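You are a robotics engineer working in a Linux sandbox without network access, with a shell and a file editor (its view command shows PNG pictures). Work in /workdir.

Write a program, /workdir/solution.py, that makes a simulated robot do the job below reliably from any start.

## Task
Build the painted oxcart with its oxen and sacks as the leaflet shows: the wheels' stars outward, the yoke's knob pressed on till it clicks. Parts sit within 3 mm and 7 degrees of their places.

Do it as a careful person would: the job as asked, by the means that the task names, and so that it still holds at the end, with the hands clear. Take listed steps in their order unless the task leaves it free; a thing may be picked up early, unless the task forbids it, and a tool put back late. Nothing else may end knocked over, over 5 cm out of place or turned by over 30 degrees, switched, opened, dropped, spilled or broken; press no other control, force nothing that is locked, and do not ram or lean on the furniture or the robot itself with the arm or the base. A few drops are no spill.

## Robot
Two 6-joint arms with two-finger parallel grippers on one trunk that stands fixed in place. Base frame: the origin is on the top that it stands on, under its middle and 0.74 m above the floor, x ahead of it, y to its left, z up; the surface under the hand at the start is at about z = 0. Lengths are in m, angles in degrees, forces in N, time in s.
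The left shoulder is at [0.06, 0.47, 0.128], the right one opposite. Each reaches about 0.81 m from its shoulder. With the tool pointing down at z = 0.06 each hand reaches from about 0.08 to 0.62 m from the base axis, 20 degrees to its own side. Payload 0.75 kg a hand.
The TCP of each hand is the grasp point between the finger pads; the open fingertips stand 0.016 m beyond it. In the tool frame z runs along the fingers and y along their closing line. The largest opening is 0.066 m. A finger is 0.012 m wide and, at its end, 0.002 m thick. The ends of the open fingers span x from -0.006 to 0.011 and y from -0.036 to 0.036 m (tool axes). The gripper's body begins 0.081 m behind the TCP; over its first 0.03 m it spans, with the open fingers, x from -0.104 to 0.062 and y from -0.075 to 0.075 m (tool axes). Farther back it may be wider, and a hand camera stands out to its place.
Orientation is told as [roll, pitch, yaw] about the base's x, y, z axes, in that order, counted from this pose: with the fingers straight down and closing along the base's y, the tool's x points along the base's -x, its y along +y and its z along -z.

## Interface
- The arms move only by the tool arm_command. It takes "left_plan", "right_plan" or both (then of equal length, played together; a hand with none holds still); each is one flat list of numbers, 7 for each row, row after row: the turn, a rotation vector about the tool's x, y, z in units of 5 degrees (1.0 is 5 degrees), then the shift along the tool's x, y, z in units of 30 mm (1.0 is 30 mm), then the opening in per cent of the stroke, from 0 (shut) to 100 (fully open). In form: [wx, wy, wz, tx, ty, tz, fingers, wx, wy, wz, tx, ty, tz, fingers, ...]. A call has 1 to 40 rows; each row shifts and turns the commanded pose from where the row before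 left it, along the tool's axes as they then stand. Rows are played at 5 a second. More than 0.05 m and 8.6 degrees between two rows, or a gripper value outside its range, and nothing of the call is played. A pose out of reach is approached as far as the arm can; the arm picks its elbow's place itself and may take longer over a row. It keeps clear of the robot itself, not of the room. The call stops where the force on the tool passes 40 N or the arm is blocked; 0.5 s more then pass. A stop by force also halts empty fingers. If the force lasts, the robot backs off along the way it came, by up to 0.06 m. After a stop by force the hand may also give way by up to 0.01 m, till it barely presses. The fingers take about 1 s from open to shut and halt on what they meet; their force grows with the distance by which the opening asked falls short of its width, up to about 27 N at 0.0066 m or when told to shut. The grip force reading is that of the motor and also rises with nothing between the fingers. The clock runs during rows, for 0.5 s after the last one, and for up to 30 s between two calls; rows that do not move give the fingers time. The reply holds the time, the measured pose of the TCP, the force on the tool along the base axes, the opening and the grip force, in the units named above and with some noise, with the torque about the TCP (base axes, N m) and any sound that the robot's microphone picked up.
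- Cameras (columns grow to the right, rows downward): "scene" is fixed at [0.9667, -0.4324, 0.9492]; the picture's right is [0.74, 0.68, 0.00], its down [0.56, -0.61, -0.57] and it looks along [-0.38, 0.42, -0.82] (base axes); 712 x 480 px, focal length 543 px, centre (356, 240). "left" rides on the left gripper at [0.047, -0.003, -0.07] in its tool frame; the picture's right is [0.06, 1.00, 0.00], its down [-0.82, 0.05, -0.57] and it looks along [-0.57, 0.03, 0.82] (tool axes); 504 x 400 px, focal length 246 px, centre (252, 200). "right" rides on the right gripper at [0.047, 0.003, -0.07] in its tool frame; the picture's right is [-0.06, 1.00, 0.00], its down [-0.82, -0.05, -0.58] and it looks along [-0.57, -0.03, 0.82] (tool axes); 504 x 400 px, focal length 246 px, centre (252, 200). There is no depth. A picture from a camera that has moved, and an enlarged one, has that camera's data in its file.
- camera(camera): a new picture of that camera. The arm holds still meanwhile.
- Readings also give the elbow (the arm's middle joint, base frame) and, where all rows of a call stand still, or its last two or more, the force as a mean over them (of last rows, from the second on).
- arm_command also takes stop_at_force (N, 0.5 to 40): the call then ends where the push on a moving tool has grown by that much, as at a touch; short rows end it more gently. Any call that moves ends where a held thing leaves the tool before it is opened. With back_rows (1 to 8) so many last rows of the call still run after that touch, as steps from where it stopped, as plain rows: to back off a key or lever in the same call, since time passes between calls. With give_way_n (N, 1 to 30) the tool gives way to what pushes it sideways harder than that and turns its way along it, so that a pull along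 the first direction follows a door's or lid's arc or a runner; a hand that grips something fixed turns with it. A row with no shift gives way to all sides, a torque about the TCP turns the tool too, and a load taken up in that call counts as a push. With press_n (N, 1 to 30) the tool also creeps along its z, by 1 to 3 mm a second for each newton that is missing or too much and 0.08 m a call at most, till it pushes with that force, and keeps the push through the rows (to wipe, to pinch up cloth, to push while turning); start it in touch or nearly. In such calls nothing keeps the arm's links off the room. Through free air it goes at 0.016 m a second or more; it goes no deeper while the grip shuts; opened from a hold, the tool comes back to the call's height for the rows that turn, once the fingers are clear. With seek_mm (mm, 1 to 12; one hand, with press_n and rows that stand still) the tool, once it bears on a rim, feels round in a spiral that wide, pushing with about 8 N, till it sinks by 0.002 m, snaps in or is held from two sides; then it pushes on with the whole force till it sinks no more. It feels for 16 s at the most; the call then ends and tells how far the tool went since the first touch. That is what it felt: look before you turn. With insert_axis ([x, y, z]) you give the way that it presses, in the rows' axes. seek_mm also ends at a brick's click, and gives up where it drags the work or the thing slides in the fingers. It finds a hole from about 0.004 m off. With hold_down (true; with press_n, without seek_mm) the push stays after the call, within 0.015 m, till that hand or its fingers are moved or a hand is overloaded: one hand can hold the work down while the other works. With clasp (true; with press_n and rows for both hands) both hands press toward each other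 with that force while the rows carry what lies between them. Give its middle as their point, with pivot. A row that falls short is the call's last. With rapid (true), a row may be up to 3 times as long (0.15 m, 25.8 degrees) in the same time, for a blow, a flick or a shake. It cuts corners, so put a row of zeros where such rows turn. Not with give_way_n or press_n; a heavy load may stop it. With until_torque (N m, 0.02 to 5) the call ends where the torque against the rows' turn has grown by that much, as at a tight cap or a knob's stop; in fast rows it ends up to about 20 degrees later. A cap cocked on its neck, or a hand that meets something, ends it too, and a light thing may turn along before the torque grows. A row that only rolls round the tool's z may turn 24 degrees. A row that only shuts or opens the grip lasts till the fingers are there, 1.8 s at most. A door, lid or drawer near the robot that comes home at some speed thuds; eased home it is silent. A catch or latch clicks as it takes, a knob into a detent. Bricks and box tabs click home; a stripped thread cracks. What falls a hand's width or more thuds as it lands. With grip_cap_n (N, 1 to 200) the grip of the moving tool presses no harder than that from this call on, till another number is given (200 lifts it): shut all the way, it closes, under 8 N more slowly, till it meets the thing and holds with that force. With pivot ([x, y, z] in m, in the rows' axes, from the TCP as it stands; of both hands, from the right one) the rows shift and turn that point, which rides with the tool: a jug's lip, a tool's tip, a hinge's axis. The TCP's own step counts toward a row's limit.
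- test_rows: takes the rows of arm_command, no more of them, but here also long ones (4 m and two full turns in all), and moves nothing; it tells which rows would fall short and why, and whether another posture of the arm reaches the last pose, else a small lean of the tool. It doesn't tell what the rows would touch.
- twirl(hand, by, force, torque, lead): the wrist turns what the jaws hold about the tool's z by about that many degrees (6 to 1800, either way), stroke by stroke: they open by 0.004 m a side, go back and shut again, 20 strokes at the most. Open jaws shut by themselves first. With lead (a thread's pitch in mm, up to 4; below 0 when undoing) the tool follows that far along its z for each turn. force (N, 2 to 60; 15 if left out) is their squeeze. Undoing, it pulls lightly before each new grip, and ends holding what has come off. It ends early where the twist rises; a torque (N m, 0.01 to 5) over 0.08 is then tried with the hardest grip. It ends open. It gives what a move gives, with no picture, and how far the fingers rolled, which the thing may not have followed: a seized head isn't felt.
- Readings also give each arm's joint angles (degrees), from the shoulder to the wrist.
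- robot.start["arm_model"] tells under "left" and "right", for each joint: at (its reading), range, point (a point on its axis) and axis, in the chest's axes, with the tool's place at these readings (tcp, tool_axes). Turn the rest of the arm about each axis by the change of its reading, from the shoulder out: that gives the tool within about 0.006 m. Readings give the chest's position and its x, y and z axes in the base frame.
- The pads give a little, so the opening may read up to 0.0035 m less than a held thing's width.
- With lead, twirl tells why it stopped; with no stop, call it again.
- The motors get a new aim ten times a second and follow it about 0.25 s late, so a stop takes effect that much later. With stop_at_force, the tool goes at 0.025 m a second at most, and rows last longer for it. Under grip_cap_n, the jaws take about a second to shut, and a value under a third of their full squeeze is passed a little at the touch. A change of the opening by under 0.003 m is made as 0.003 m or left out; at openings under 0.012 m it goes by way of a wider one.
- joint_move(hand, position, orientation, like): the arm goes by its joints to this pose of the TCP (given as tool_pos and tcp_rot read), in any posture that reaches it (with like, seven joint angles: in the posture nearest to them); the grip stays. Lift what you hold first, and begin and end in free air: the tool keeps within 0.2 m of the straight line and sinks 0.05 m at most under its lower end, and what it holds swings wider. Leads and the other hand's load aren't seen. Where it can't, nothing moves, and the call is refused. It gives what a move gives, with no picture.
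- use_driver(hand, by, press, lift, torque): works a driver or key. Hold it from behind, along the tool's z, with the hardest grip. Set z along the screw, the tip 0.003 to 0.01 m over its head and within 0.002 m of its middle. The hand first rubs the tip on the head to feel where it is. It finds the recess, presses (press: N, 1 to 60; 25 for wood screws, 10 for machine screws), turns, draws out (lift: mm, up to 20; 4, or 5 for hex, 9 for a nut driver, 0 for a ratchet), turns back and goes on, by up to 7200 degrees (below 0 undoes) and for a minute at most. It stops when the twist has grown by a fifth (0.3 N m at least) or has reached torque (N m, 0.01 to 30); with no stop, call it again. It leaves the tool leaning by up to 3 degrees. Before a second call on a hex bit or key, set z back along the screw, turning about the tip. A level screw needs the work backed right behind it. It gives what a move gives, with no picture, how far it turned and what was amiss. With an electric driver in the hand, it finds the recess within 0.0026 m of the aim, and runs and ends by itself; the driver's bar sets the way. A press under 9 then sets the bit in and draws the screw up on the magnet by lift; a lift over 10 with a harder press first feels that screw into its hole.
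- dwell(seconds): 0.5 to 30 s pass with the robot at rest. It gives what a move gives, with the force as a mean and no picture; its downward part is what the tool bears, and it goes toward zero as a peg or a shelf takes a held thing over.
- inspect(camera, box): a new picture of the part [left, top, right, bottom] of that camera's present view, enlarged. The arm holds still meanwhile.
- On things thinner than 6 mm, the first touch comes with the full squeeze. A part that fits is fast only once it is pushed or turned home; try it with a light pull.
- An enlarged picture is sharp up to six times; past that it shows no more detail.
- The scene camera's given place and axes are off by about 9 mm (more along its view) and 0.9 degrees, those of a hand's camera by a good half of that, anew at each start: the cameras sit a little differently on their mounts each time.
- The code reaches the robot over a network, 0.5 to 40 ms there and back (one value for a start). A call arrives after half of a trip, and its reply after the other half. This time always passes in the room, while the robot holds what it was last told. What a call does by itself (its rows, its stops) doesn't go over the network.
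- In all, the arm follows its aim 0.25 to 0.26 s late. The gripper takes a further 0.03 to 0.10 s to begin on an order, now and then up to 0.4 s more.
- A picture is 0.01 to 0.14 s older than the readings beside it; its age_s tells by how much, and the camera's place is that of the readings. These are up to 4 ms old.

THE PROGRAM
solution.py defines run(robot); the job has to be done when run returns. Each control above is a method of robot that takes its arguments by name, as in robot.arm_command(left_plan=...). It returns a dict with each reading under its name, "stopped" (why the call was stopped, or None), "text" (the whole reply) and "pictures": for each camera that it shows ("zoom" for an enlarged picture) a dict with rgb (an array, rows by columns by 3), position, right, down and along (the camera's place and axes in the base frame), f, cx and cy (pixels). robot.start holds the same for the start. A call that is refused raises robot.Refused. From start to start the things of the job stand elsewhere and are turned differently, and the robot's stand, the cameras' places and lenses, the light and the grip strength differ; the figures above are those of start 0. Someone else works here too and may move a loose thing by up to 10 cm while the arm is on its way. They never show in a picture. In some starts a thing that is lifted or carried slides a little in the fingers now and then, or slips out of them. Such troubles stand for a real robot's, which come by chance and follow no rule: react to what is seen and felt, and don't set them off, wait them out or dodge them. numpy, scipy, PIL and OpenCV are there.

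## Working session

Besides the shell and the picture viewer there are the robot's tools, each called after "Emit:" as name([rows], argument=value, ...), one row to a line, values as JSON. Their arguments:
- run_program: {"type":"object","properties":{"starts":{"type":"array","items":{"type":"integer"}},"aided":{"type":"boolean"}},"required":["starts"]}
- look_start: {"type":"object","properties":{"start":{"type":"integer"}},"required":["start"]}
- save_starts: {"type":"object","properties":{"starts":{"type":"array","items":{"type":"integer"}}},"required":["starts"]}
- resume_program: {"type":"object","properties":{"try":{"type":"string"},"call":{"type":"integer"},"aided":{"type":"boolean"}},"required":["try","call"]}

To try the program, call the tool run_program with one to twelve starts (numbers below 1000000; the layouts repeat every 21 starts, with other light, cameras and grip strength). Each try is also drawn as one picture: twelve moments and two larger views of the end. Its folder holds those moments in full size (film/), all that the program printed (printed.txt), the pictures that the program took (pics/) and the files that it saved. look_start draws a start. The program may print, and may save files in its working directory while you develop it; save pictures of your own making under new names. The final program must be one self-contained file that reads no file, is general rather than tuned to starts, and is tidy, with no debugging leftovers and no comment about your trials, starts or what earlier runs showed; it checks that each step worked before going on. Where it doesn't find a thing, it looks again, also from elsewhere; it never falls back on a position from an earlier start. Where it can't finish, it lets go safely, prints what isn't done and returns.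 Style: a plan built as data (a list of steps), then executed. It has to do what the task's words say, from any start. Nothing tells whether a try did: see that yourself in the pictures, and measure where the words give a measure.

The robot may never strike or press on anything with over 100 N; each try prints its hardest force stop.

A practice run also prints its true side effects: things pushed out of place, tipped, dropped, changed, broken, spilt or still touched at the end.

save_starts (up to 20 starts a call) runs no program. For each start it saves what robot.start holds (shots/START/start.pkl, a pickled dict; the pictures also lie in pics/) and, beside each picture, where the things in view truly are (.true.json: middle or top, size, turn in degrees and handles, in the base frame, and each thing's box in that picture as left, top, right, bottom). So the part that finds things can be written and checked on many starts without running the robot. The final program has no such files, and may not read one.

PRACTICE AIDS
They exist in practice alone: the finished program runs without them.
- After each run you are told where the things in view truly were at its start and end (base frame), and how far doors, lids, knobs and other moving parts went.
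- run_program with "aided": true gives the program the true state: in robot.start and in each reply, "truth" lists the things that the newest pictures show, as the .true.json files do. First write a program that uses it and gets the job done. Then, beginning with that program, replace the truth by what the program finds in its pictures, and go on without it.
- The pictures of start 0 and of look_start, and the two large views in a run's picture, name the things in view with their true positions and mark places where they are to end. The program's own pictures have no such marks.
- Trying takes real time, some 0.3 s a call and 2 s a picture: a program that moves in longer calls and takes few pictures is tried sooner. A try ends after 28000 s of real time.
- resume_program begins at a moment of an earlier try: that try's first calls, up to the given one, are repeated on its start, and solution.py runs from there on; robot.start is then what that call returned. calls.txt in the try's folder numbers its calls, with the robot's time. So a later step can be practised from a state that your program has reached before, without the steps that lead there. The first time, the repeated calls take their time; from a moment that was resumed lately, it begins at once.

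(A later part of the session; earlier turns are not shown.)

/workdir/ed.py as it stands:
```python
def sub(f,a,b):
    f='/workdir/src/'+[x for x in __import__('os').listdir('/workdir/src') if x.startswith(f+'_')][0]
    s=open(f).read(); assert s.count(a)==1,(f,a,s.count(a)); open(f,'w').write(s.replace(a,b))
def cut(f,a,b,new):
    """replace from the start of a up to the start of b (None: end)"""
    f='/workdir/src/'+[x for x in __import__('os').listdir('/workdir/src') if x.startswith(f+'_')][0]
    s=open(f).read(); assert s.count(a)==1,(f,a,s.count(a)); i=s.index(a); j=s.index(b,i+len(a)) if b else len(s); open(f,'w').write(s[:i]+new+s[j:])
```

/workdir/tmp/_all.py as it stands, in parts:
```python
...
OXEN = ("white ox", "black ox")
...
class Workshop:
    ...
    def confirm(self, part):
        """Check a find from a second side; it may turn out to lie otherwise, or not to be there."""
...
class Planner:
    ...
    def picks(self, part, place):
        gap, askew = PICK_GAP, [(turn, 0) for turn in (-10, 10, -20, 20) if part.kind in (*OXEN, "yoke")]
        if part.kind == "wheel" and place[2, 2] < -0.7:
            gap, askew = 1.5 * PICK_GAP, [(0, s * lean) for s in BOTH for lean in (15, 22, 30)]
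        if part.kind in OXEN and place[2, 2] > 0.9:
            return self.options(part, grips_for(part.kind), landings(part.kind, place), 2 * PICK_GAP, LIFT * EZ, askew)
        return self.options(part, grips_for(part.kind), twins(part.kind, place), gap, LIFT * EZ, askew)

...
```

```bash
cd /workdir && cat src/j_work.py src/k_run.py
```

```text
# ---------------------------------------------------------------- carrying out a move

IN_HAND = spread(3, 3, 3, 2, 2, 2)


def offset_from(shop, step, part):
    """How far the part still has to go along the step's way, how far it is beside that, and its angle."""
    goal, way = shop.bed.pose @ step.place, shop.bed.pose[:3, :3] @ step.way
    left = (goal[:3, 3] - part.pose[:3, 3]) @ way
    return left, norm(part.pose[:3, 3] + way * left - goal[:3, 3]), mismatch(part.kind, goal, part.pose)[1]


def on_its_way(shop, step, part):
    """Whether the part is lined up with a deep seat, or already in it."""
    left, aside, angle = offset_from(shop, step, part)
    return step.depth > 8 * MM and left < step.depth + step.lead + 5 * MM and aside < 5 * MM and angle < 15 * DEG


class Handling:
    """One arm at work on one part."""

    def __init__(self, shop, move):
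        self.shop, self.move, self.arm, self.part, self.step = shop, move, move.arm, move.part, move.step

    def watch(self, doubt):
        """Measure the part together with the tool and the bed."""
        if self.shop.look(self.arm, self.part, doubt).credit(self.part) < 0.3:
            if self.part is not self.arm.held or not self.arm.holds_something():
                self.shop.lose(self.part)
                raise Trouble(f"the {self.part.kind} isn't where it should be")

    def withdraw(self, by):
        start = self.arm.tool.pose
        for share in (0.2, 0.5, 1):
            self.arm.glide(shifted(start, by * share), 5 * MM)

    def close_on(self):
        """Bring the open jaws round the part, correcting by looks on the way, and shut them."""
        arm, part, pick = self.arm, self.part, self.move.pick
        grip = self.move.grip if part.carrier else inv(part.pose) @ pick.tool
        arm.opening = pick.opening
        self.shop.travel(arm, shifted(part.pose @ grip, pick.way_out * STAND_OFF))
        for share in (0.7, 0.4, 0.15, 0):
            if share in (0.7, 0.15):
                self.watch(FREE)
                distance, angle = gap_between(part.pose @ grip, pick.tool)
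                if distance > 0.015 or angle > 15 * DEG:
                    raise Trouble(f"the {part.kind} lies otherwise than it seemed")
            arm.glide(shifted(part.pose @ grip, pick.way_out * STAND_OFF * share), 6 * MM)
            arm.way_out = pick.way_out * STAND_OFF * (1 - share)
        arm.settle(part.pose @ grip)
        miss = carry(inv(arm.tool.pose) @ part.pose @ grip, PINCH) - PINCH
        arm.grip(0)
        note("grasp miss", miss / MM, "width", arm.width / MM, self.move.width / MM)  # dev
        if not arm.holds_something() or abs(arm.width - self.move.width - 2 * MM) > 10 * MM:
            arm.grip(pick.opening)
            raise Trouble(f"the jaws didn't get hold of the {part.kind}")
        arm.held, part.carrier, part.local = part, arm.tool, shifted(inv(self.move.grip), miss * [1, 0, 1])

    def take(self):
        arm, part = self.arm, self.part
        self.close_on()
        if not (self.step and on_its_way(self.shop, self.step, part)):
            skin, heights = carry(part.pose, part.shape.skin(4 * MM)), LIFT + np.arange(4) * 0.015
            room = clearance(skin + np.multiply.outer(heights, EZ)[:, None], self.shop.around(part), 5 * MM).min(1)
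            self.withdraw(EZ * heights[room.argmax()])
        arm.way_out = None
        self.watch(FREE)
        note("in hand", twist_between(inv(self.move.grip), part.local) / TWIST_UNITS)  # dev

    def hand_over(self):
        arm, put = self.arm, self.move.put
        self.shop.travel(arm, put.tool)
        arm.settle(put.tool, 3 * MM)
        taking = Handling(self.shop, self.move.receiver)
        taking.close_on()
        arm.held = taking.arm.way_out = None
        arm.grip(put.opening)
        self.withdraw(put.way_out * STAND_OFF)
        self.shop.park(arm)
        taking.watch(FREE)


class Fitting(Handling):
    """Sets a held part in its place."""

    def __init__(self, shop, move):
        super().__init__(shop, move)
        self.goal = Frame(inv(shop.bed.pose) @ move.put.tool @ inv(move.grip), shop.bed)

    @property
    def way(self):
        return self.shop.bed.pose[:3, :3] @ self.step.way

    def aim(self, back, aside=0.0):
        """The tool pose that holds the part this far before its place."""
        tool = shifted(self.goal.pose, aside - self.way * back) @ inv(self.part.local)
        if self.arm.joints(tool)[1] > LONGEST_SPAN + 4 * MM:
            raise Trouble(f"the {self.part.kind} can't be set in from this grip")
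        return tool

    def to_go(self):
        return (self.goal.pose[:3, 3] - self.part.pose[:3, 3]) @ self.way

    def off_line(self):
        return self.part.pose[:3, 3] + self.way * self.to_go() - self.goal.pose[:3, 3]

    def tilt(self):
        return twist_between(self.goal.pose, self.part.pose)[:3]

    def feed(self, until, snag, aside):
        """Go in by steps till the part is that near or goes no further; line it up well before where it may snag."""
        stalls, pauses = 0, 3
        for _ in range(40):
            left = self.to_go()
            if left < until + 0.5 * MM or stalls >= (3 if left > 2.5 * MM else 2):
                return
            stride = np.clip(min(abs(left - snag), left) / 2, 2 * MM, 12 * MM if left > snag else 8 * MM)
            pause = pauses > 0 and MM < left - snag < 5 * MM and norm(self.off_line() - aside) > 0.8 * MM
            back = left - 0.4 * MM if pause else max(left - stride, until - 0.3 * MM) - 1.5 * MM * stalls
            self.arm.glide(self.aim(back, aside * (left > snag - 3 * MM)), 3 * MM, 0.5 * (back > self.step.depth))
            self.arm.way_out = self.way * min(self.to_go() - self.step.depth - self.step.lead, 0)
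            stalls, pauses = stalls + 1 if left - self.to_go() < 0.5 * MM and not pause else 0, pauses - pause
            note("  feed", self.to_go() / MM, self.off_line() / MM, self.tilt() / DEG)  # dev

    def insert(self):
        """Feed the part in; where it catches, draw it back and try again a little to one side."""
        arm, part, depth = self.arm, self.part, self.step.depth
        across, (aside, drift), snag = np.linalg.svd(self.way[None])[2][1:], np.zeros((2, 3)), depth
        self.feed(depth + 7 * MM, snag, aside)
        self.watch(IN_HAND)
        for attempt in range(1, 13):
            for until in [depth - 7 * MM] * int(self.to_go() > depth - 5 * MM > 0.025) + [0]:
                self.feed(until, snag, aside)
                self.watch(IN_HAND)
                dip = np.cross(self.way, self.tilt())
                skew = norm(dip) * part.shape.radius * (depth > 0.03)
                caught = self.to_go() + skew > max(depth - 3.5 * MM, 3 * MM)
                if caught:
                    break
            note("try", attempt, self.to_go() / MM, self.off_line() / MM, self.tilt() / DEG, "in hand", twist_between(inv(self.move.grip), self.part.local) / TWIST_UNITS)  # dev
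            if not caught and self.is_home(attempt):
                return
            aside = 0.3 * MM * (attempt - 1) ** 0.5 * np.array([np.cos(2.4 * attempt), np.sin(2.4 * attempt)]) @ across
            if caught and part.kind in ("side", "gate") and norm(dip) > 1.5 * DEG:
                drift = drift + 1.1 * MM * unit(dip)
            aside, snag = aside + drift * caught, depth if caught or depth < 8 * MM else self.to_go()
            back = snag + 6 * MM + skew * caught
            arm.glide(shifted(arm.tool.pose, self.way * (self.to_go() - back)), 3 * MM, 0)
            arm.glide(self.aim(back, aside), 3 * MM, 0.4 * (back > depth))
        raise Trouble(f"the {part.kind} doesn't go in")

    def is_home(self, attempt):
        """Whether the part may be let go; one that is well in an upright seat drops the last bit by itself."""
        if not self.step.depth:
            return self.step.name == "a free place" or norm(self.off_line()) < (0.8 + 0.2 * attempt) * MM
        if self.part.kind in OXEN:
            return norm(self.off_line()) < (1.4 + 0.2 * attempt) * MM
        if self.part.kind == "wheel":
            return self.to_go() < (0.7 + 0.2 * attempt) * MM
        return self.to_go() < (2 + attempt) * MM

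    def set_in(self):
        arm, part, step, put = self.arm, self.part, self.step, self.move.put
        if not on_its_way(self.shop, step, part) or norm(self.tilt()) > 20 * DEG:
            self.shop.travel(arm, self.aim(step.depth + step.lead))
            self.watch(IN_HAND)
            arm.settle(self.aim(step.depth + step.lead), 2 * MM, 2)
        self.insert()
        arm.relax()
        part.ride_on(None)
        if part.kind in OXEN + SNUG and step.depth:
            part.pose = nearest_twin(part.kind, self.shop.bed.pose @ step.place, part.pose)
        arm.held, arm.way_out = None, put.way_out * STAND_OFF
        arm.grip(put.opening)
        self.withdraw(arm.way_out)
        arm.way_out = None
        self.watch(IN_HAND)
        note("left at", twist_between(nearest_twin(part.kind, step.place, self.goal.local), inv(self.shop.bed.pose) @ part.pose) / TWIST_UNITS)  # dev


class Pressing(Handling):
    """Presses a part home with the shut fingertips."""

    def tip(self):
        return carry(self.arm.tool.pose, TIP_CORNER)

    def off_top(self):
        return self.tip() - carry(self.part.pose, EZ * self.part.shape.points[:, 2].max())

    def touch(self):
        arm, stance = self.arm, self.move.pick
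        arm.opening = 0.0
        self.shop.travel(arm, shifted(stance.tool, LIFT * EZ))
        arm.way_out = LIFT * EZ
        for height in np.array([20, 12, 7, 4, 2, 0]) * MM:
            if height in (20 * MM, 7 * MM):
                self.watch(IN_HAND)
            aim = self.tip() - self.off_top() + EZ * min(height, self.off_top()[2] - 0.3 * MM)
            arm.glide(shifted(stance.tool, aim - carry(stance.tool, TIP_CORNER)), 3 * MM, 0.5 * (height > MM))
            note("  touch", self.off_top() / MM)  # dev

    def press(self):
        """Bear down harder and harder till it clicks, as long as the tips stay near the part's middle."""
        arm = self.arm
        self.touch()
        for force in (3, 6, 9, 12, 15, 18, 21, 24, 27, 30, 33, 35, 37, 37):
            if "click" in arm.heard or norm(self.off_top()[:2]) > 4 * MM or self.off_top()[2] < -8 * MM:
                break
            arm.bear(-EZ * force, self.tip())
            note("  press", force, self.off_top() / MM, arm.wrench)  # dev
        self.shop.look(arm, Body("knob", self.part.pose))  # dev
        note("! pressed", force, self.off_top() / MM)  # dev
        arm.relax()
        self.withdraw(arm.way_out)
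        arm.way_out = None
        self.watch(IN_HAND)


# ---------------------------------------------------------------- working through the plan

class Builder:
    TRIES = 30

    def __init__(self, robot):
        self.shop = Workshop(robot)
        self.planner, self.arms = Planner(self.shop), list(self.shop.arms.values())
        self.placed, self.pushes, self.troubled = {}, Counter(), False

    def open_steps(self):
        return [step for step in PLAN if step.name not in self.placed or self.placed[step.name].carrier is not self.shop.bed]

    def sits(self, step, part):
        left, aside, angle = offset_from(self.shop, step, part)
        return abs(left) < 2.6 * MM and aside < (3 if part.kind in SNUG else 2.3) * MM and angle < 6.5 * DEG

    def clicked(self):
        return any("click" in arm.heard for arm in self.arms)

    def tick_off(self, step):
        """Count the step as done if a part of its kind sits in its place."""
        for part in self.shop.loose_parts():
            if part.kind == step.kind and self.sits(step, part) and (self.clicked() or part.kind != "knob"):
                part.ride_on(self.shop.bed)
                part.local = step.place if part.kind in SNUG else part.local
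                self.placed = {name: other for name, other in self.placed.items() if other is not part}
                self.placed[step.name], self.planner.tried = part, []
                return True
        return False

    def slide(self, body, trouble):
        """Slide the body with the shut fingertips if that lessens the trouble, following it in the pictures."""
        push = self.planner.next_push(body, trouble) if self.pushes[body, len(self.placed)] < 5 else None
        if push is None:
            return False
        self.pushes[body, len(self.placed)] += 1
        shop, arm, stance, way, limit = self.shop, push.arm, push.stance, unit(push.by), trouble() + 2
        note("! push", body.kind, arm.hand, push.point / MM, push.by / MM, push.cost, stance.tool[:3, 2], stance.tool[:3, 1])  # dev
        arm.opening, touch = 0.0, Frame(inv(body.pose) @ stance.tool, body)
        shop.travel(arm, shifted(stance.tool, stance.way_out * STAND_OFF))
        shop.look(arm)
        start, goal, asked = touch.pose, carry(body.pose, push.point) + push.by, 0.0
        for share in (0.5, 0.2, 0):
            arm.glide(shifted(start, stance.way_out * STAND_OFF * share))
        arm.way_out, left = stance.way_out * STAND_OFF - way * 0.015, norm(push.by)
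        while left > 2 * MM and asked < norm(push.by) - left + 0.05 and trouble() < limit:
            asked += min(0.01, left / 2 + MM)
            arm.glide(shifted(start, way * asked), 4 * MM, 0)
            if not shop.track(body, shop.overview(body)):
                raise Trouble(f"the {body.kind} can't be followed")
            left = (goal - carry(body.pose, push.point)) @ way
            note("  push", asked / MM, (arm.tool.pose[:3, 3] - start[:3, 3]) / MM, left / MM, twist_between(body.home, body.pose)[2:5] / TWIST_UNITS[2:5])  # dev
        self.back_out(arm)
        return True

    def leaflet_shift(self):
        """How far the leaflet's foot and middle are from where they stood."""
        leaflet, spots = self.shop.leaflet, [0 * EX, -0.125 * EX]
        return carry(leaflet.pose, spots) - carry(leaflet.home, spots)

    def make_room(self):
        """Ease the leaflet back and out from under the arms, and draw the bed within easy reach."""
        bed, leaflet = self.shop.bed, self.shop.leaflet

        def leaflet_in_the_way():
            too_far = max(-self.leaflet_shift()[:, 0].min() - 0.028, 0)
            return 2000 * too_far + 90 * leaflet.pose[0, 3] + 70 * max(abs(leaflet.middle[1]) - 0.03, 0) + 100 * leaflet.pose[1, 0] ** 2

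        def bed_out_of_reach():
            return 120 * max(bed.pose[0, 3] - 0.4, 0) + 400 * bed.pose[1, 3] ** 2 + 40 * bed.pose[1, 0] ** 2

        return self.slide(leaflet, leaflet_in_the_way) or self.slide(bed, bed_out_of_reach)

    def put_leaflet_back(self):
        return norm(self.leaflet_shift()).max() > 0.042 and self.slide(
            self.shop.leaflet, lambda: 500 * norm(self.leaflet_shift()).max())

    def back_out(self, arm):
        by, arm.way_out = arm.way_out, None
        if by is not None:
            arm.relax()
            arm.glide(shifted(arm.tool.pose, by), 5 * MM, 0)

    def recover(self):
        """Get the hands out of the work, and look for what has fallen from them."""
        for arm in self.arms:
            if arm.held and not arm.holds_something():
                self.shop.lose(arm.held)
            self.back_out(arm)
        if self.shop.lost:
            self.shop.search()
        self.shop.review()

    def carry_out(self, move, step=None):
        """Take the move's part, or give it up if it is in the hand."""
        if move.arm is None:
            raise Trouble("there is no way to move the part")
        note("STEP", "PUT" if move.arm.held else "GET", step and step.name, "HAND" if move.receiver else "" if move.step is step else "STOP " + move.part.kind, move.arm.hand[0].upper(), move.cost, "z", move.put.tool[:3, 2], "x", move.put.tool[:3, 0])  # dev
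        self.planner.tried.append((move.put if move.arm.held else move.pick).tool)
        for arm in self.arms:
            arm.heard = ""
        if not move.arm.held:
            Handling(self.shop, move).take()
        elif move.receiver:
            Handling(self.shop, move).hand_over()
        else:
            fitting = Fitting(self.shop, move)
            fitting.set_in()
            if move.step is step and not self.sits(step, move.part) and self.shop.view(move.arm, move.part.middle, 0.16):
                fitting.watch(IN_HAND)
        return True

    def press_home(self, knob):
        planner = self.planner
        if planner.next_press(knob).cost > 4 and self.slide(self.shop.bed, lambda: min(planner.next_press(knob).cost, 30)):
            return True
        move = planner.next_press(knob)
        if move.arm is None:
            raise Trouble("the knob is out of reach")
        note("STEP PRESS knob", move.arm.hand, move.cost, move.arm.joints(move.pick.tool)[1] * 1000, "z", move.pick.tool[:3, 2])  # dev
        Pressing(self.shop, move).press()
        return True

    def advance(self, step):
        """Do the next thing that the step needs; returns whether there was one."""
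        shop, planner, carrying = self.shop, self.planner, any(arm.held for arm in self.arms)
        if not carrying and self.open_steps()[:1] == [step]:
            shop.review()
            self.tick_off(step)
        if self.open_steps()[:1] != [step]:
            return False
        parts = planner.parts_for(self.open_steps())
        if not parts:
            raise Trouble(f"no {step.kind} is to be seen")
        dump(f"at{DEV['calls']}", shop, self)  # dev
        if not carrying and parts[0].kind == step.kind:
            left, aside, _ = offset_from(shop, step, parts[0])
            if step.kind == "knob" and left < 6 * MM and aside < 3 * MM:
                return self.press_home(parts[0])
            if not self.placed and self.make_room():
                return True
            if planner.awkwardness(step, parts[0]) > 4 and self.slide(shop.bed, lambda: planner.awkwardness(step, parts[0])):
                return True
        return self.carry_out(planner.next_move(step, parts), step)

    def empty_hands(self):
        return any(self.carry_out(self.planner.set_aside(arm.held)) for arm in self.arms if arm.held)

    def stand_back(self):
        self.shop.park(*self.arms)
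        self.shop.review()

    def keep_at(self, name, action, *arguments):
        """Repeat an action till it has nothing more to do, recovering from troubles; returns whether it got there."""
        for _ in range(self.TRIES):
            try:
                if self.troubled:
                    self.recover()
                self.troubled = False
                if not action(*arguments):
                    return True
            except (Trouble, self.shop.robot.Refused) as trouble:
                note("TROUBLE", trouble)  # dev
                if DEV["tr"]: self.troubled = True; DEV["troubles"] = DEV.get("troubles", 0) + 1; assert DEV["troubles"] < 12; continue  # dev
                print(f"{name}: {trouble}")
                self.troubled = True
        return False

    def build(self):
        """Work through the plan; a step whose part has left its place is taken up again."""
        for _ in range(2 * len(PLAN)):
            if not self.open_steps():
                self.keep_at("last check", self.stand_back)
            steps = self.open_steps()
            if not steps or not self.keep_at(steps[0].name, self.advance, steps[0]):
                return


def run(robot):
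    builder = Builder(robot)
    if builder.keep_at("looking round", builder.shop.prepare):
        builder.build()
        builder.keep_at("letting go", builder.empty_hands)
        if not builder.keep_at("leaflet", builder.put_leaflet_back):
            print("Not done: the leaflet isn't back in its place.")
        builder.keep_at("standing back", builder.stand_back)
    undone = [step.name for step in builder.open_steps()]
    print(f"Not done: {', '.join(undone)}." if undone else "The oxcart is built.")
```

```bash
cd /workdir
./py - <<'E'
from ed import *
sub('i','if part.kind in (*OXEN, "yoke")]','if part.kind in OXEN]')
E
cat tmp/e7.py tmp/e9.py src/x_dev.py; python3 build.py tmp/e7.py; cat src/f_arm.py
```

```text
def run(robot):
    import traceback
    robot=Spy(robot);b=Builder(robot);shop=b.shop
    try:
        shop.prepare();shop.park(*b.arms);shop.review()
    except Exception: note(traceback.format_exc());print(traceback.format_exc()[-300:])
    dump('state',shop,shop.shoot('scene',shop.bed.middle,.36),DEV['truth'])
    print('lost',[p.kind for p in shop.lost],DEV['calls'],round(time.time()-DEV['t0']))

_run=run
def run(robot):
    import traceback
    robot=Spy(robot);made=[];init=Builder.__init__
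    Builder.__init__=lambda s,r:(made.append(s),init(s,r))[1]
    try:_run(robot)
    except Exception: note('! crash',traceback.format_exc());print(traceback.format_exc()[-300:])
    shop=made[0].shop;dump('end',shop,shop.shoot('scene',shop.bed.middle,.16),DEV['truth']);note('end',time.time()-DEV['t0'])

import pickle,sys,os
np.set_printoptions(precision=2,suppress=True,linewidth=200)
DEV=dict(n=0,calls=0,t=0.0,log=[],truth={},t0=time.time(),out=sys.stdout,tr=None)
def note(*a):
    print(f"[{DEV['calls']} {DEV['t']:.0f}]",*[round(float(v),2) if isinstance(v,(float,np.floating)) else v for v in a],file=DEV['out'],flush=True)
class Spy:
    def __init__(s,r):
        s.r=r;s.start=r.start;s.Refused=r.Refused;DEV['out']=open('out.txt','w');DEV['tr']=open('trace.txt','w')
    def __getattr__(s,k):
        def f(**a):
            r=getattr(s.r,k)(**a);DEV['calls']+=1;DEV['t']=r.get('t',DEV['t'])
            if r.get('truth'):DEV['truth']=r['truth']
            return r
        return f
    def __getstate__(s):return {}
    def __setstate__(s,d):pass
def trace(arm,r):
    h=arm.hand
    if DEV['tr']:print(DEV['calls'],h,arm.tool.pose[:3,3]/MM,arm.q/DEG,'w',r[h+'_width'],r[h+'_grip_force'],'F',r[h+'_wrist_force'],'b',arm.bias/DEG,r['stopped'] or '',r.get('sound',''),file=DEV['tr'],flush=True)
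    if r['stopped'] or r.get('sound') or any(w in r['text'] for w in('click','thud','sound')):note('HEARD',r['stopped'],[l for l in r['text'].splitlines() if any(w in l for w in('click','thud','sound'))])
def overlay(picture,show,bodies,k=1,g=0.8,count=500):
    im=(255*(picture.rgb/255.)**g).astype(np.uint8)
    if k!=1:im=cv2.resize(im,None,fx=k,fy=k,interpolation=cv2.INTER_CUBIC)
    for b in show:
        s=outline(picture,b,bodies,count) if picture.may_show(b) else None
        if s is None: continue
        u=((picture.project(s[0])[0]+.5)*k-.5).round().astype(int);im[u[:,1],u[:,0]]=(0,255,255)
    return im
def freeze(o,memo):
    """plain-data copy of the model"""
    if isinstance(o,Shape) or isinstance(o,Spy):return None
    if isinstance(o,tuple) and hasattr(o,'_fields'):return {'__nt':type(o).__name__,'v':[freeze(v,memo) for v in o]}
    if isinstance(o,(list,tuple,set)):return type(o)(freeze(v,memo) for v in o) if not isinstance(o,set) else {'__set':[freeze(v,memo) for v in o]}
    if isinstance(o,dict):return {'__d':[(freeze(k,memo),freeze(v,memo)) for k,v in o.items()]}
    if isinstance(o,np.ndarray) and o.dtype==np.uint8 and o.ndim==3:return {'__im':cv2.imencode('.jpg',o,[cv2.IMWRITE_JPEG_QUALITY,96,cv2.IMWRITE_JPEG_SAMPLING_FACTOR,cv2.IMWRITE_JPEG_SAMPLING_FACTOR_444])[1]} if id(o) not in memo.get('skip',()) else None
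    if type(o).__name__ in globals() and hasattr(o,'__dict__'):
        if id(o) not in memo:
            d=memo[id(o)]={'__c':type(o).__name__};d['v']={k:freeze(v,memo) for k,v in o.__dict__.items()}
        return memo[id(o)]
    return o
def thaw(o,memo):
    if isinstance(o,(list,tuple)):return type(o)(thaw(v,memo) for v in o)
    if not isinstance(o,dict):return o
    if '__nt' in o:return globals()[o['__nt']](*thaw(o['v'],memo))
    if '__set' in o:return set(thaw(o['__set'],memo))
    if '__d' in o:return {thaw(k,memo):thaw(v,memo) for k,v in o['__d']}
    if '__im' in o:return cv2.imdecode(o['__im'],1)
    if id(o) not in memo:
        x=memo[id(o)]=object.__new__(globals()[o['__c']]);x.__dict__.update({k:thaw(v,memo) for k,v in o['v'].items()})
        if isinstance(x,Body):x.shape=SHAPES[x.kind]
    return memo[id(o)]
def dump(name,shop,*more):
    if DEV['tr']:pickle.dump(freeze((shop,*more),{'skip':{id(v.rgb) for v in shop.views.values()}}),open(name+'.pkl','wb'))
def load(f):return thaw(pickle.load(open(f,'rb')),{})
def show(shop,arm,pictures,marks,parts,result):
    DEV['n']+=1
    note(f"look{DEV['n']}",arm.hand,'dtool',twist_between(arm.tool_at(arm.q),arm.tool.pose)/TWIST_UNITS,'share',result.share(marks,arm.eye),result.share(marks,shop.scene),*[f"{p.kind} {result.share([p],arm.eye):.2f}/{result.share([p],shop.scene):.2f}" for p in parts])
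    dump(f"look{DEV['n']:03d}",shop,arm,pictures,marks,parts,DEV['truth'])
2217 lines


# ---------------------------------------------------------------- one arm

STROKE = 0.066
PINCH, TIP, TIP_CORNER = np.array([[4, 0, 12.5], [4, 0, 16], [9, 0, 16]]) * MM
GRIPPER = (("finger -1", -1), ("finger 1", 1), ("palm", 0), ("lens", 0))


class Trouble(Exception):
    """Something didn't go as planned; the step is taken up again from a fresh look."""


class Arm:
    """Drives one soft arm, and learns from its pictures how far its readings are off."""

    STRAY = spread(0.3, 0.3, 0.3, 1.3, 1.3, 1.3)
    STIFFNESS = np.array([43, 265, 227, 78, 37, 10.4])
    DEAD_BAND = np.array([0.04, 0.1, 0.07, 0.12, 0.12, 0.2]) * DEG

    def __init__(self, robot, hand):
        self.robot, self.hand, start = robot, hand, robot.start
        self.q, reading = read_joints(start, hand), read_tool(start, hand)
        self.shoulder = np.array(start["chest position"]) + [0.06, 0.47 * SIDE[hand], 0]
        self.tool = Frame(reading)
        self.eye = Frame(inv(reading) @ camera_pose(start["pictures"][hand]), self.tool)
        self.links = [Body("link"), Body("link")]
        self.bodies = [Body(kind, pose(), self.tool) for kind, _ in GRIPPER] + self.links
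        self.fingers = self.bodies[:2]
        self.held, self.opening, self.heard = None, STROKE, ""
        # While the hand is among the things: the shift that gets it clear.
        self.way_out = None
        # Offsets of the six joints, of the arm's base, of the tool, and what strays from these near the last look.
        self.offsets, self.anchor = np.zeros(24), reading
        self.doubt = np.diag(np.r_[np.full(6, 2 * DEG) ** 2, np.diag(spread(0.3, 0.3, 0.3, 14, 14, 3)),
                                   np.diag(spread(0.5, 0.5, 0.5, 1.5, 1.5, 1.5)), np.diag(self.STRAY)])
        self.way, self.bias, self.play = np.zeros((3, 6))
        self.command = arm_frames(self.shoulder, self.q - self.lag(self.q, self.way))[0]
        self.take(start)

    # -- where the tool truly is

    def nearness(self, tool):
        distance, angle = gap_between(tool, self.anchor)
        return np.exp(-distance / 0.25 - angle / 1.5)

    def mounts(self, offsets):
        return nudged(pose(self.shoulder), offsets[6:12]), nudged(pose(), offsets[12:18])

    def tool_at(self, q, offsets=None):
        offsets = self.offsets if offsets is None else offsets
        base, tip = self.mounts(offsets)
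        tool = base @ arm_frames((0, 0, 0), q + offsets[:6])[0] @ tip
        return nudged(tool, offsets[18:] * self.nearness(tool))

    def joints(self, tools):
        """Joint readings and spans that put the tool at these poses."""
        base, tip = self.mounts(self.offsets)
        q, span = joints_for(np.zeros(3), inv(base) @ tools @ inv(tip))
        return q - self.offsets[:6], span

    def expect(self):
        """Make ready for a look from here; returns the covariance of the tool's pose."""
        keep = np.r_[np.ones(18), np.full(6, min(self.nearness(self.tool.pose), 0.985))]
        self.offsets, self.doubt, self.anchor = self.offsets * keep, self.doubt * np.outer(keep, keep), self.tool.pose
        self.doubt[18:, 18:] += (1 - keep[-1] ** 2) * self.STRAY
        self.tool.pose = self.tool_at(self.q)
        slopes = self.slopes()
        return slopes @ self.doubt @ slopes.T

    def slopes(self):
        here = self.tool_at(self.q)
        return np.array([twist_between(here, self.tool_at(self.q, self.offsets + 1e-4 * e)) for e in np.eye(24)]).T / 1e-4

    def learn(self, covariance):
        """Take in that a look has put the tool where it now stands."""
        slopes = self.slopes()
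        expected = slopes @ self.doubt @ slopes.T
        gain = self.doubt @ slopes.T @ np.linalg.inv(expected)
        self.anchor = self.tool.pose
        for _ in range(3):
            self.offsets = self.offsets + gain @ twist_between(self.tool_at(self.q), self.tool.pose)
        self.doubt = self.doubt - gain @ (expected - covariance) @ gain.T

    def take(self, reply):
        rough = read_joints(reply, self.hand)
        miss = twist_between(arm_frames(self.shoulder, rough)[0], read_tool(reply, self.hand))
        scale = TWIST_UNITS * [0.05, 0.05, 0.05, 0.1, 0.1, 0.1]
        rate = jacobian(self.shoulder, rough) / scale[:, None]
        self.q = rough + np.linalg.solve(rate.T @ rate + np.eye(6) / (0.1 * DEG) ** 2, rate.T @ (miss / scale))
        self.width, self.tool.pose = reply[self.hand + "_width"], self.tool_at(self.q)
        self.wrench = np.r_[reply[self.hand + "_torque"], reply[self.hand + "_wrist_force"]]
        for s, finger in zip(BOTH, self.fingers):
            finger.local = pose(EY * s * self.width / 2)
        _, axes, points = arm_frames(self.shoulder + self.offsets[9:12], self.q + self.offsets[:6])
        for link, a, b in zip(self.links, points[1:3], points[[2, 4]]):
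            link.pose = pose(a, tool_rotation(axes[1], np.cross(b - a, axes[1])))

    # -- moving

    def lag(self, q, way):
        """How far weight and friction leave each joint from its command when it has moved this way."""
        load = gravity_torques(q)
        friction = [0.2, 0.45, 0.45, 0.2, 0.35, 0.33] + np.abs(load) * [0, 0.11, 0, 1.2, 0.3, 0]
        return (load * [0, 0.17, 0.05, 1.2, 0.7, 0] - way * friction) * DEG + self.bias + way * self.play

    def send(self, commands):
        rows = []
        for command in commands:
            for place in line(self.command, command, 0.045, 8 * DEG):
                move, self.command = inv(self.command) @ place, place
                rows.append([*rotvec(move[:3, :3]) / (5 * DEG), *move[:3, 3] / 0.03, 100 * self.opening / STROKE])
        for first in range(0, len(rows), 40):
            reply = self.robot.arm_command(**{self.hand + "_plan": np.ravel(rows[first:first + 40]).round(6).tolist()})
            self.take(reply)
            self.heard += reply["text"]
            trace(self, reply)  # dev
            if reply["stopped"]:
                self.command, self.way = read_tool(reply, self.hand), 0 * self.way
                raise Trouble(f"the {self.hand} arm was stopped: {reply['stopped']}")

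    def follow(self, path, gain=0.6):
        """Run through joint readings with commands that allow for the lag; gain is how much of the miss to learn."""
        way, slack, commands = self.way, self.q, []
        for q in path:
            way = np.where(np.abs(q - slack) > self.DEAD_BAND, np.sign(q - slack), way)
            slack = np.clip(slack, q - self.DEAD_BAND, q + self.DEAD_BAND)
            if not commands and (way != self.way)[1:3].any():
                commands.append(self.q - self.lag(self.q, 0.75 * way + 0.25 * self.way))
            commands.append(q - self.lag(q, way))
        self.way = way
        self.send([arm_frames(self.shoulder, q)[0] for q in commands])
        miss = np.clip(self.q - path[-1], -DEG, DEG)
        gain = np.where((miss * way > 0.4 * DEG) & (self.STIFFNESS > 200), 0.6, gain)
        self.bias = np.clip(self.bias + 0.65 * gain * miss, -2.5 * DEG, 2.5 * DEG)
        self.play = np.clip(self.play + 0.35 * gain * miss * way, -0.6 * DEG, 0.6 * DEG)

    def path_through(self, tools):
        return self.joints(np.array([nudged(tool, -self.offsets[18:] * self.nearness(tool)) for tool in tools]))[0]

    def glide(self, target, step=0.008, gain=0.6):
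        self.follow(self.path_through(line(self.tool.pose, target, step, 4 * DEG)), gain)

    def settle(self, target, within=1.0 * MM, tries=4):
        for _ in range(tries):
            if gap_between(self.tool.pose, target)[0] > within:
                self.glide(target)

    def bear(self, force, point):
        """Change the command so that the motors come nearer to bearing on the point with this force."""
        wanting = np.r_[np.cross(point - self.tool.pose[:3, 3], force), force] + self.wrench
        change = 0.8 * wanting @ jacobian(self.shoulder, self.q) / self.STIFFNESS
        self.send([arm_frames(self.shoulder, joints_for(self.shoulder, self.command)[0] + change)[0]])

    def relax(self):
        self.way = np.zeros(6)
        self.send([arm_frames(self.shoulder, self.q - self.lag(self.q, self.way))[0]])

    def grip(self, opening):
        self.opening = float(np.clip(opening, 0, STROKE))
        self.send([self.command])

    def holds_something(self):
        return self.opening == 0 and self.width > 2.2 * MM
```

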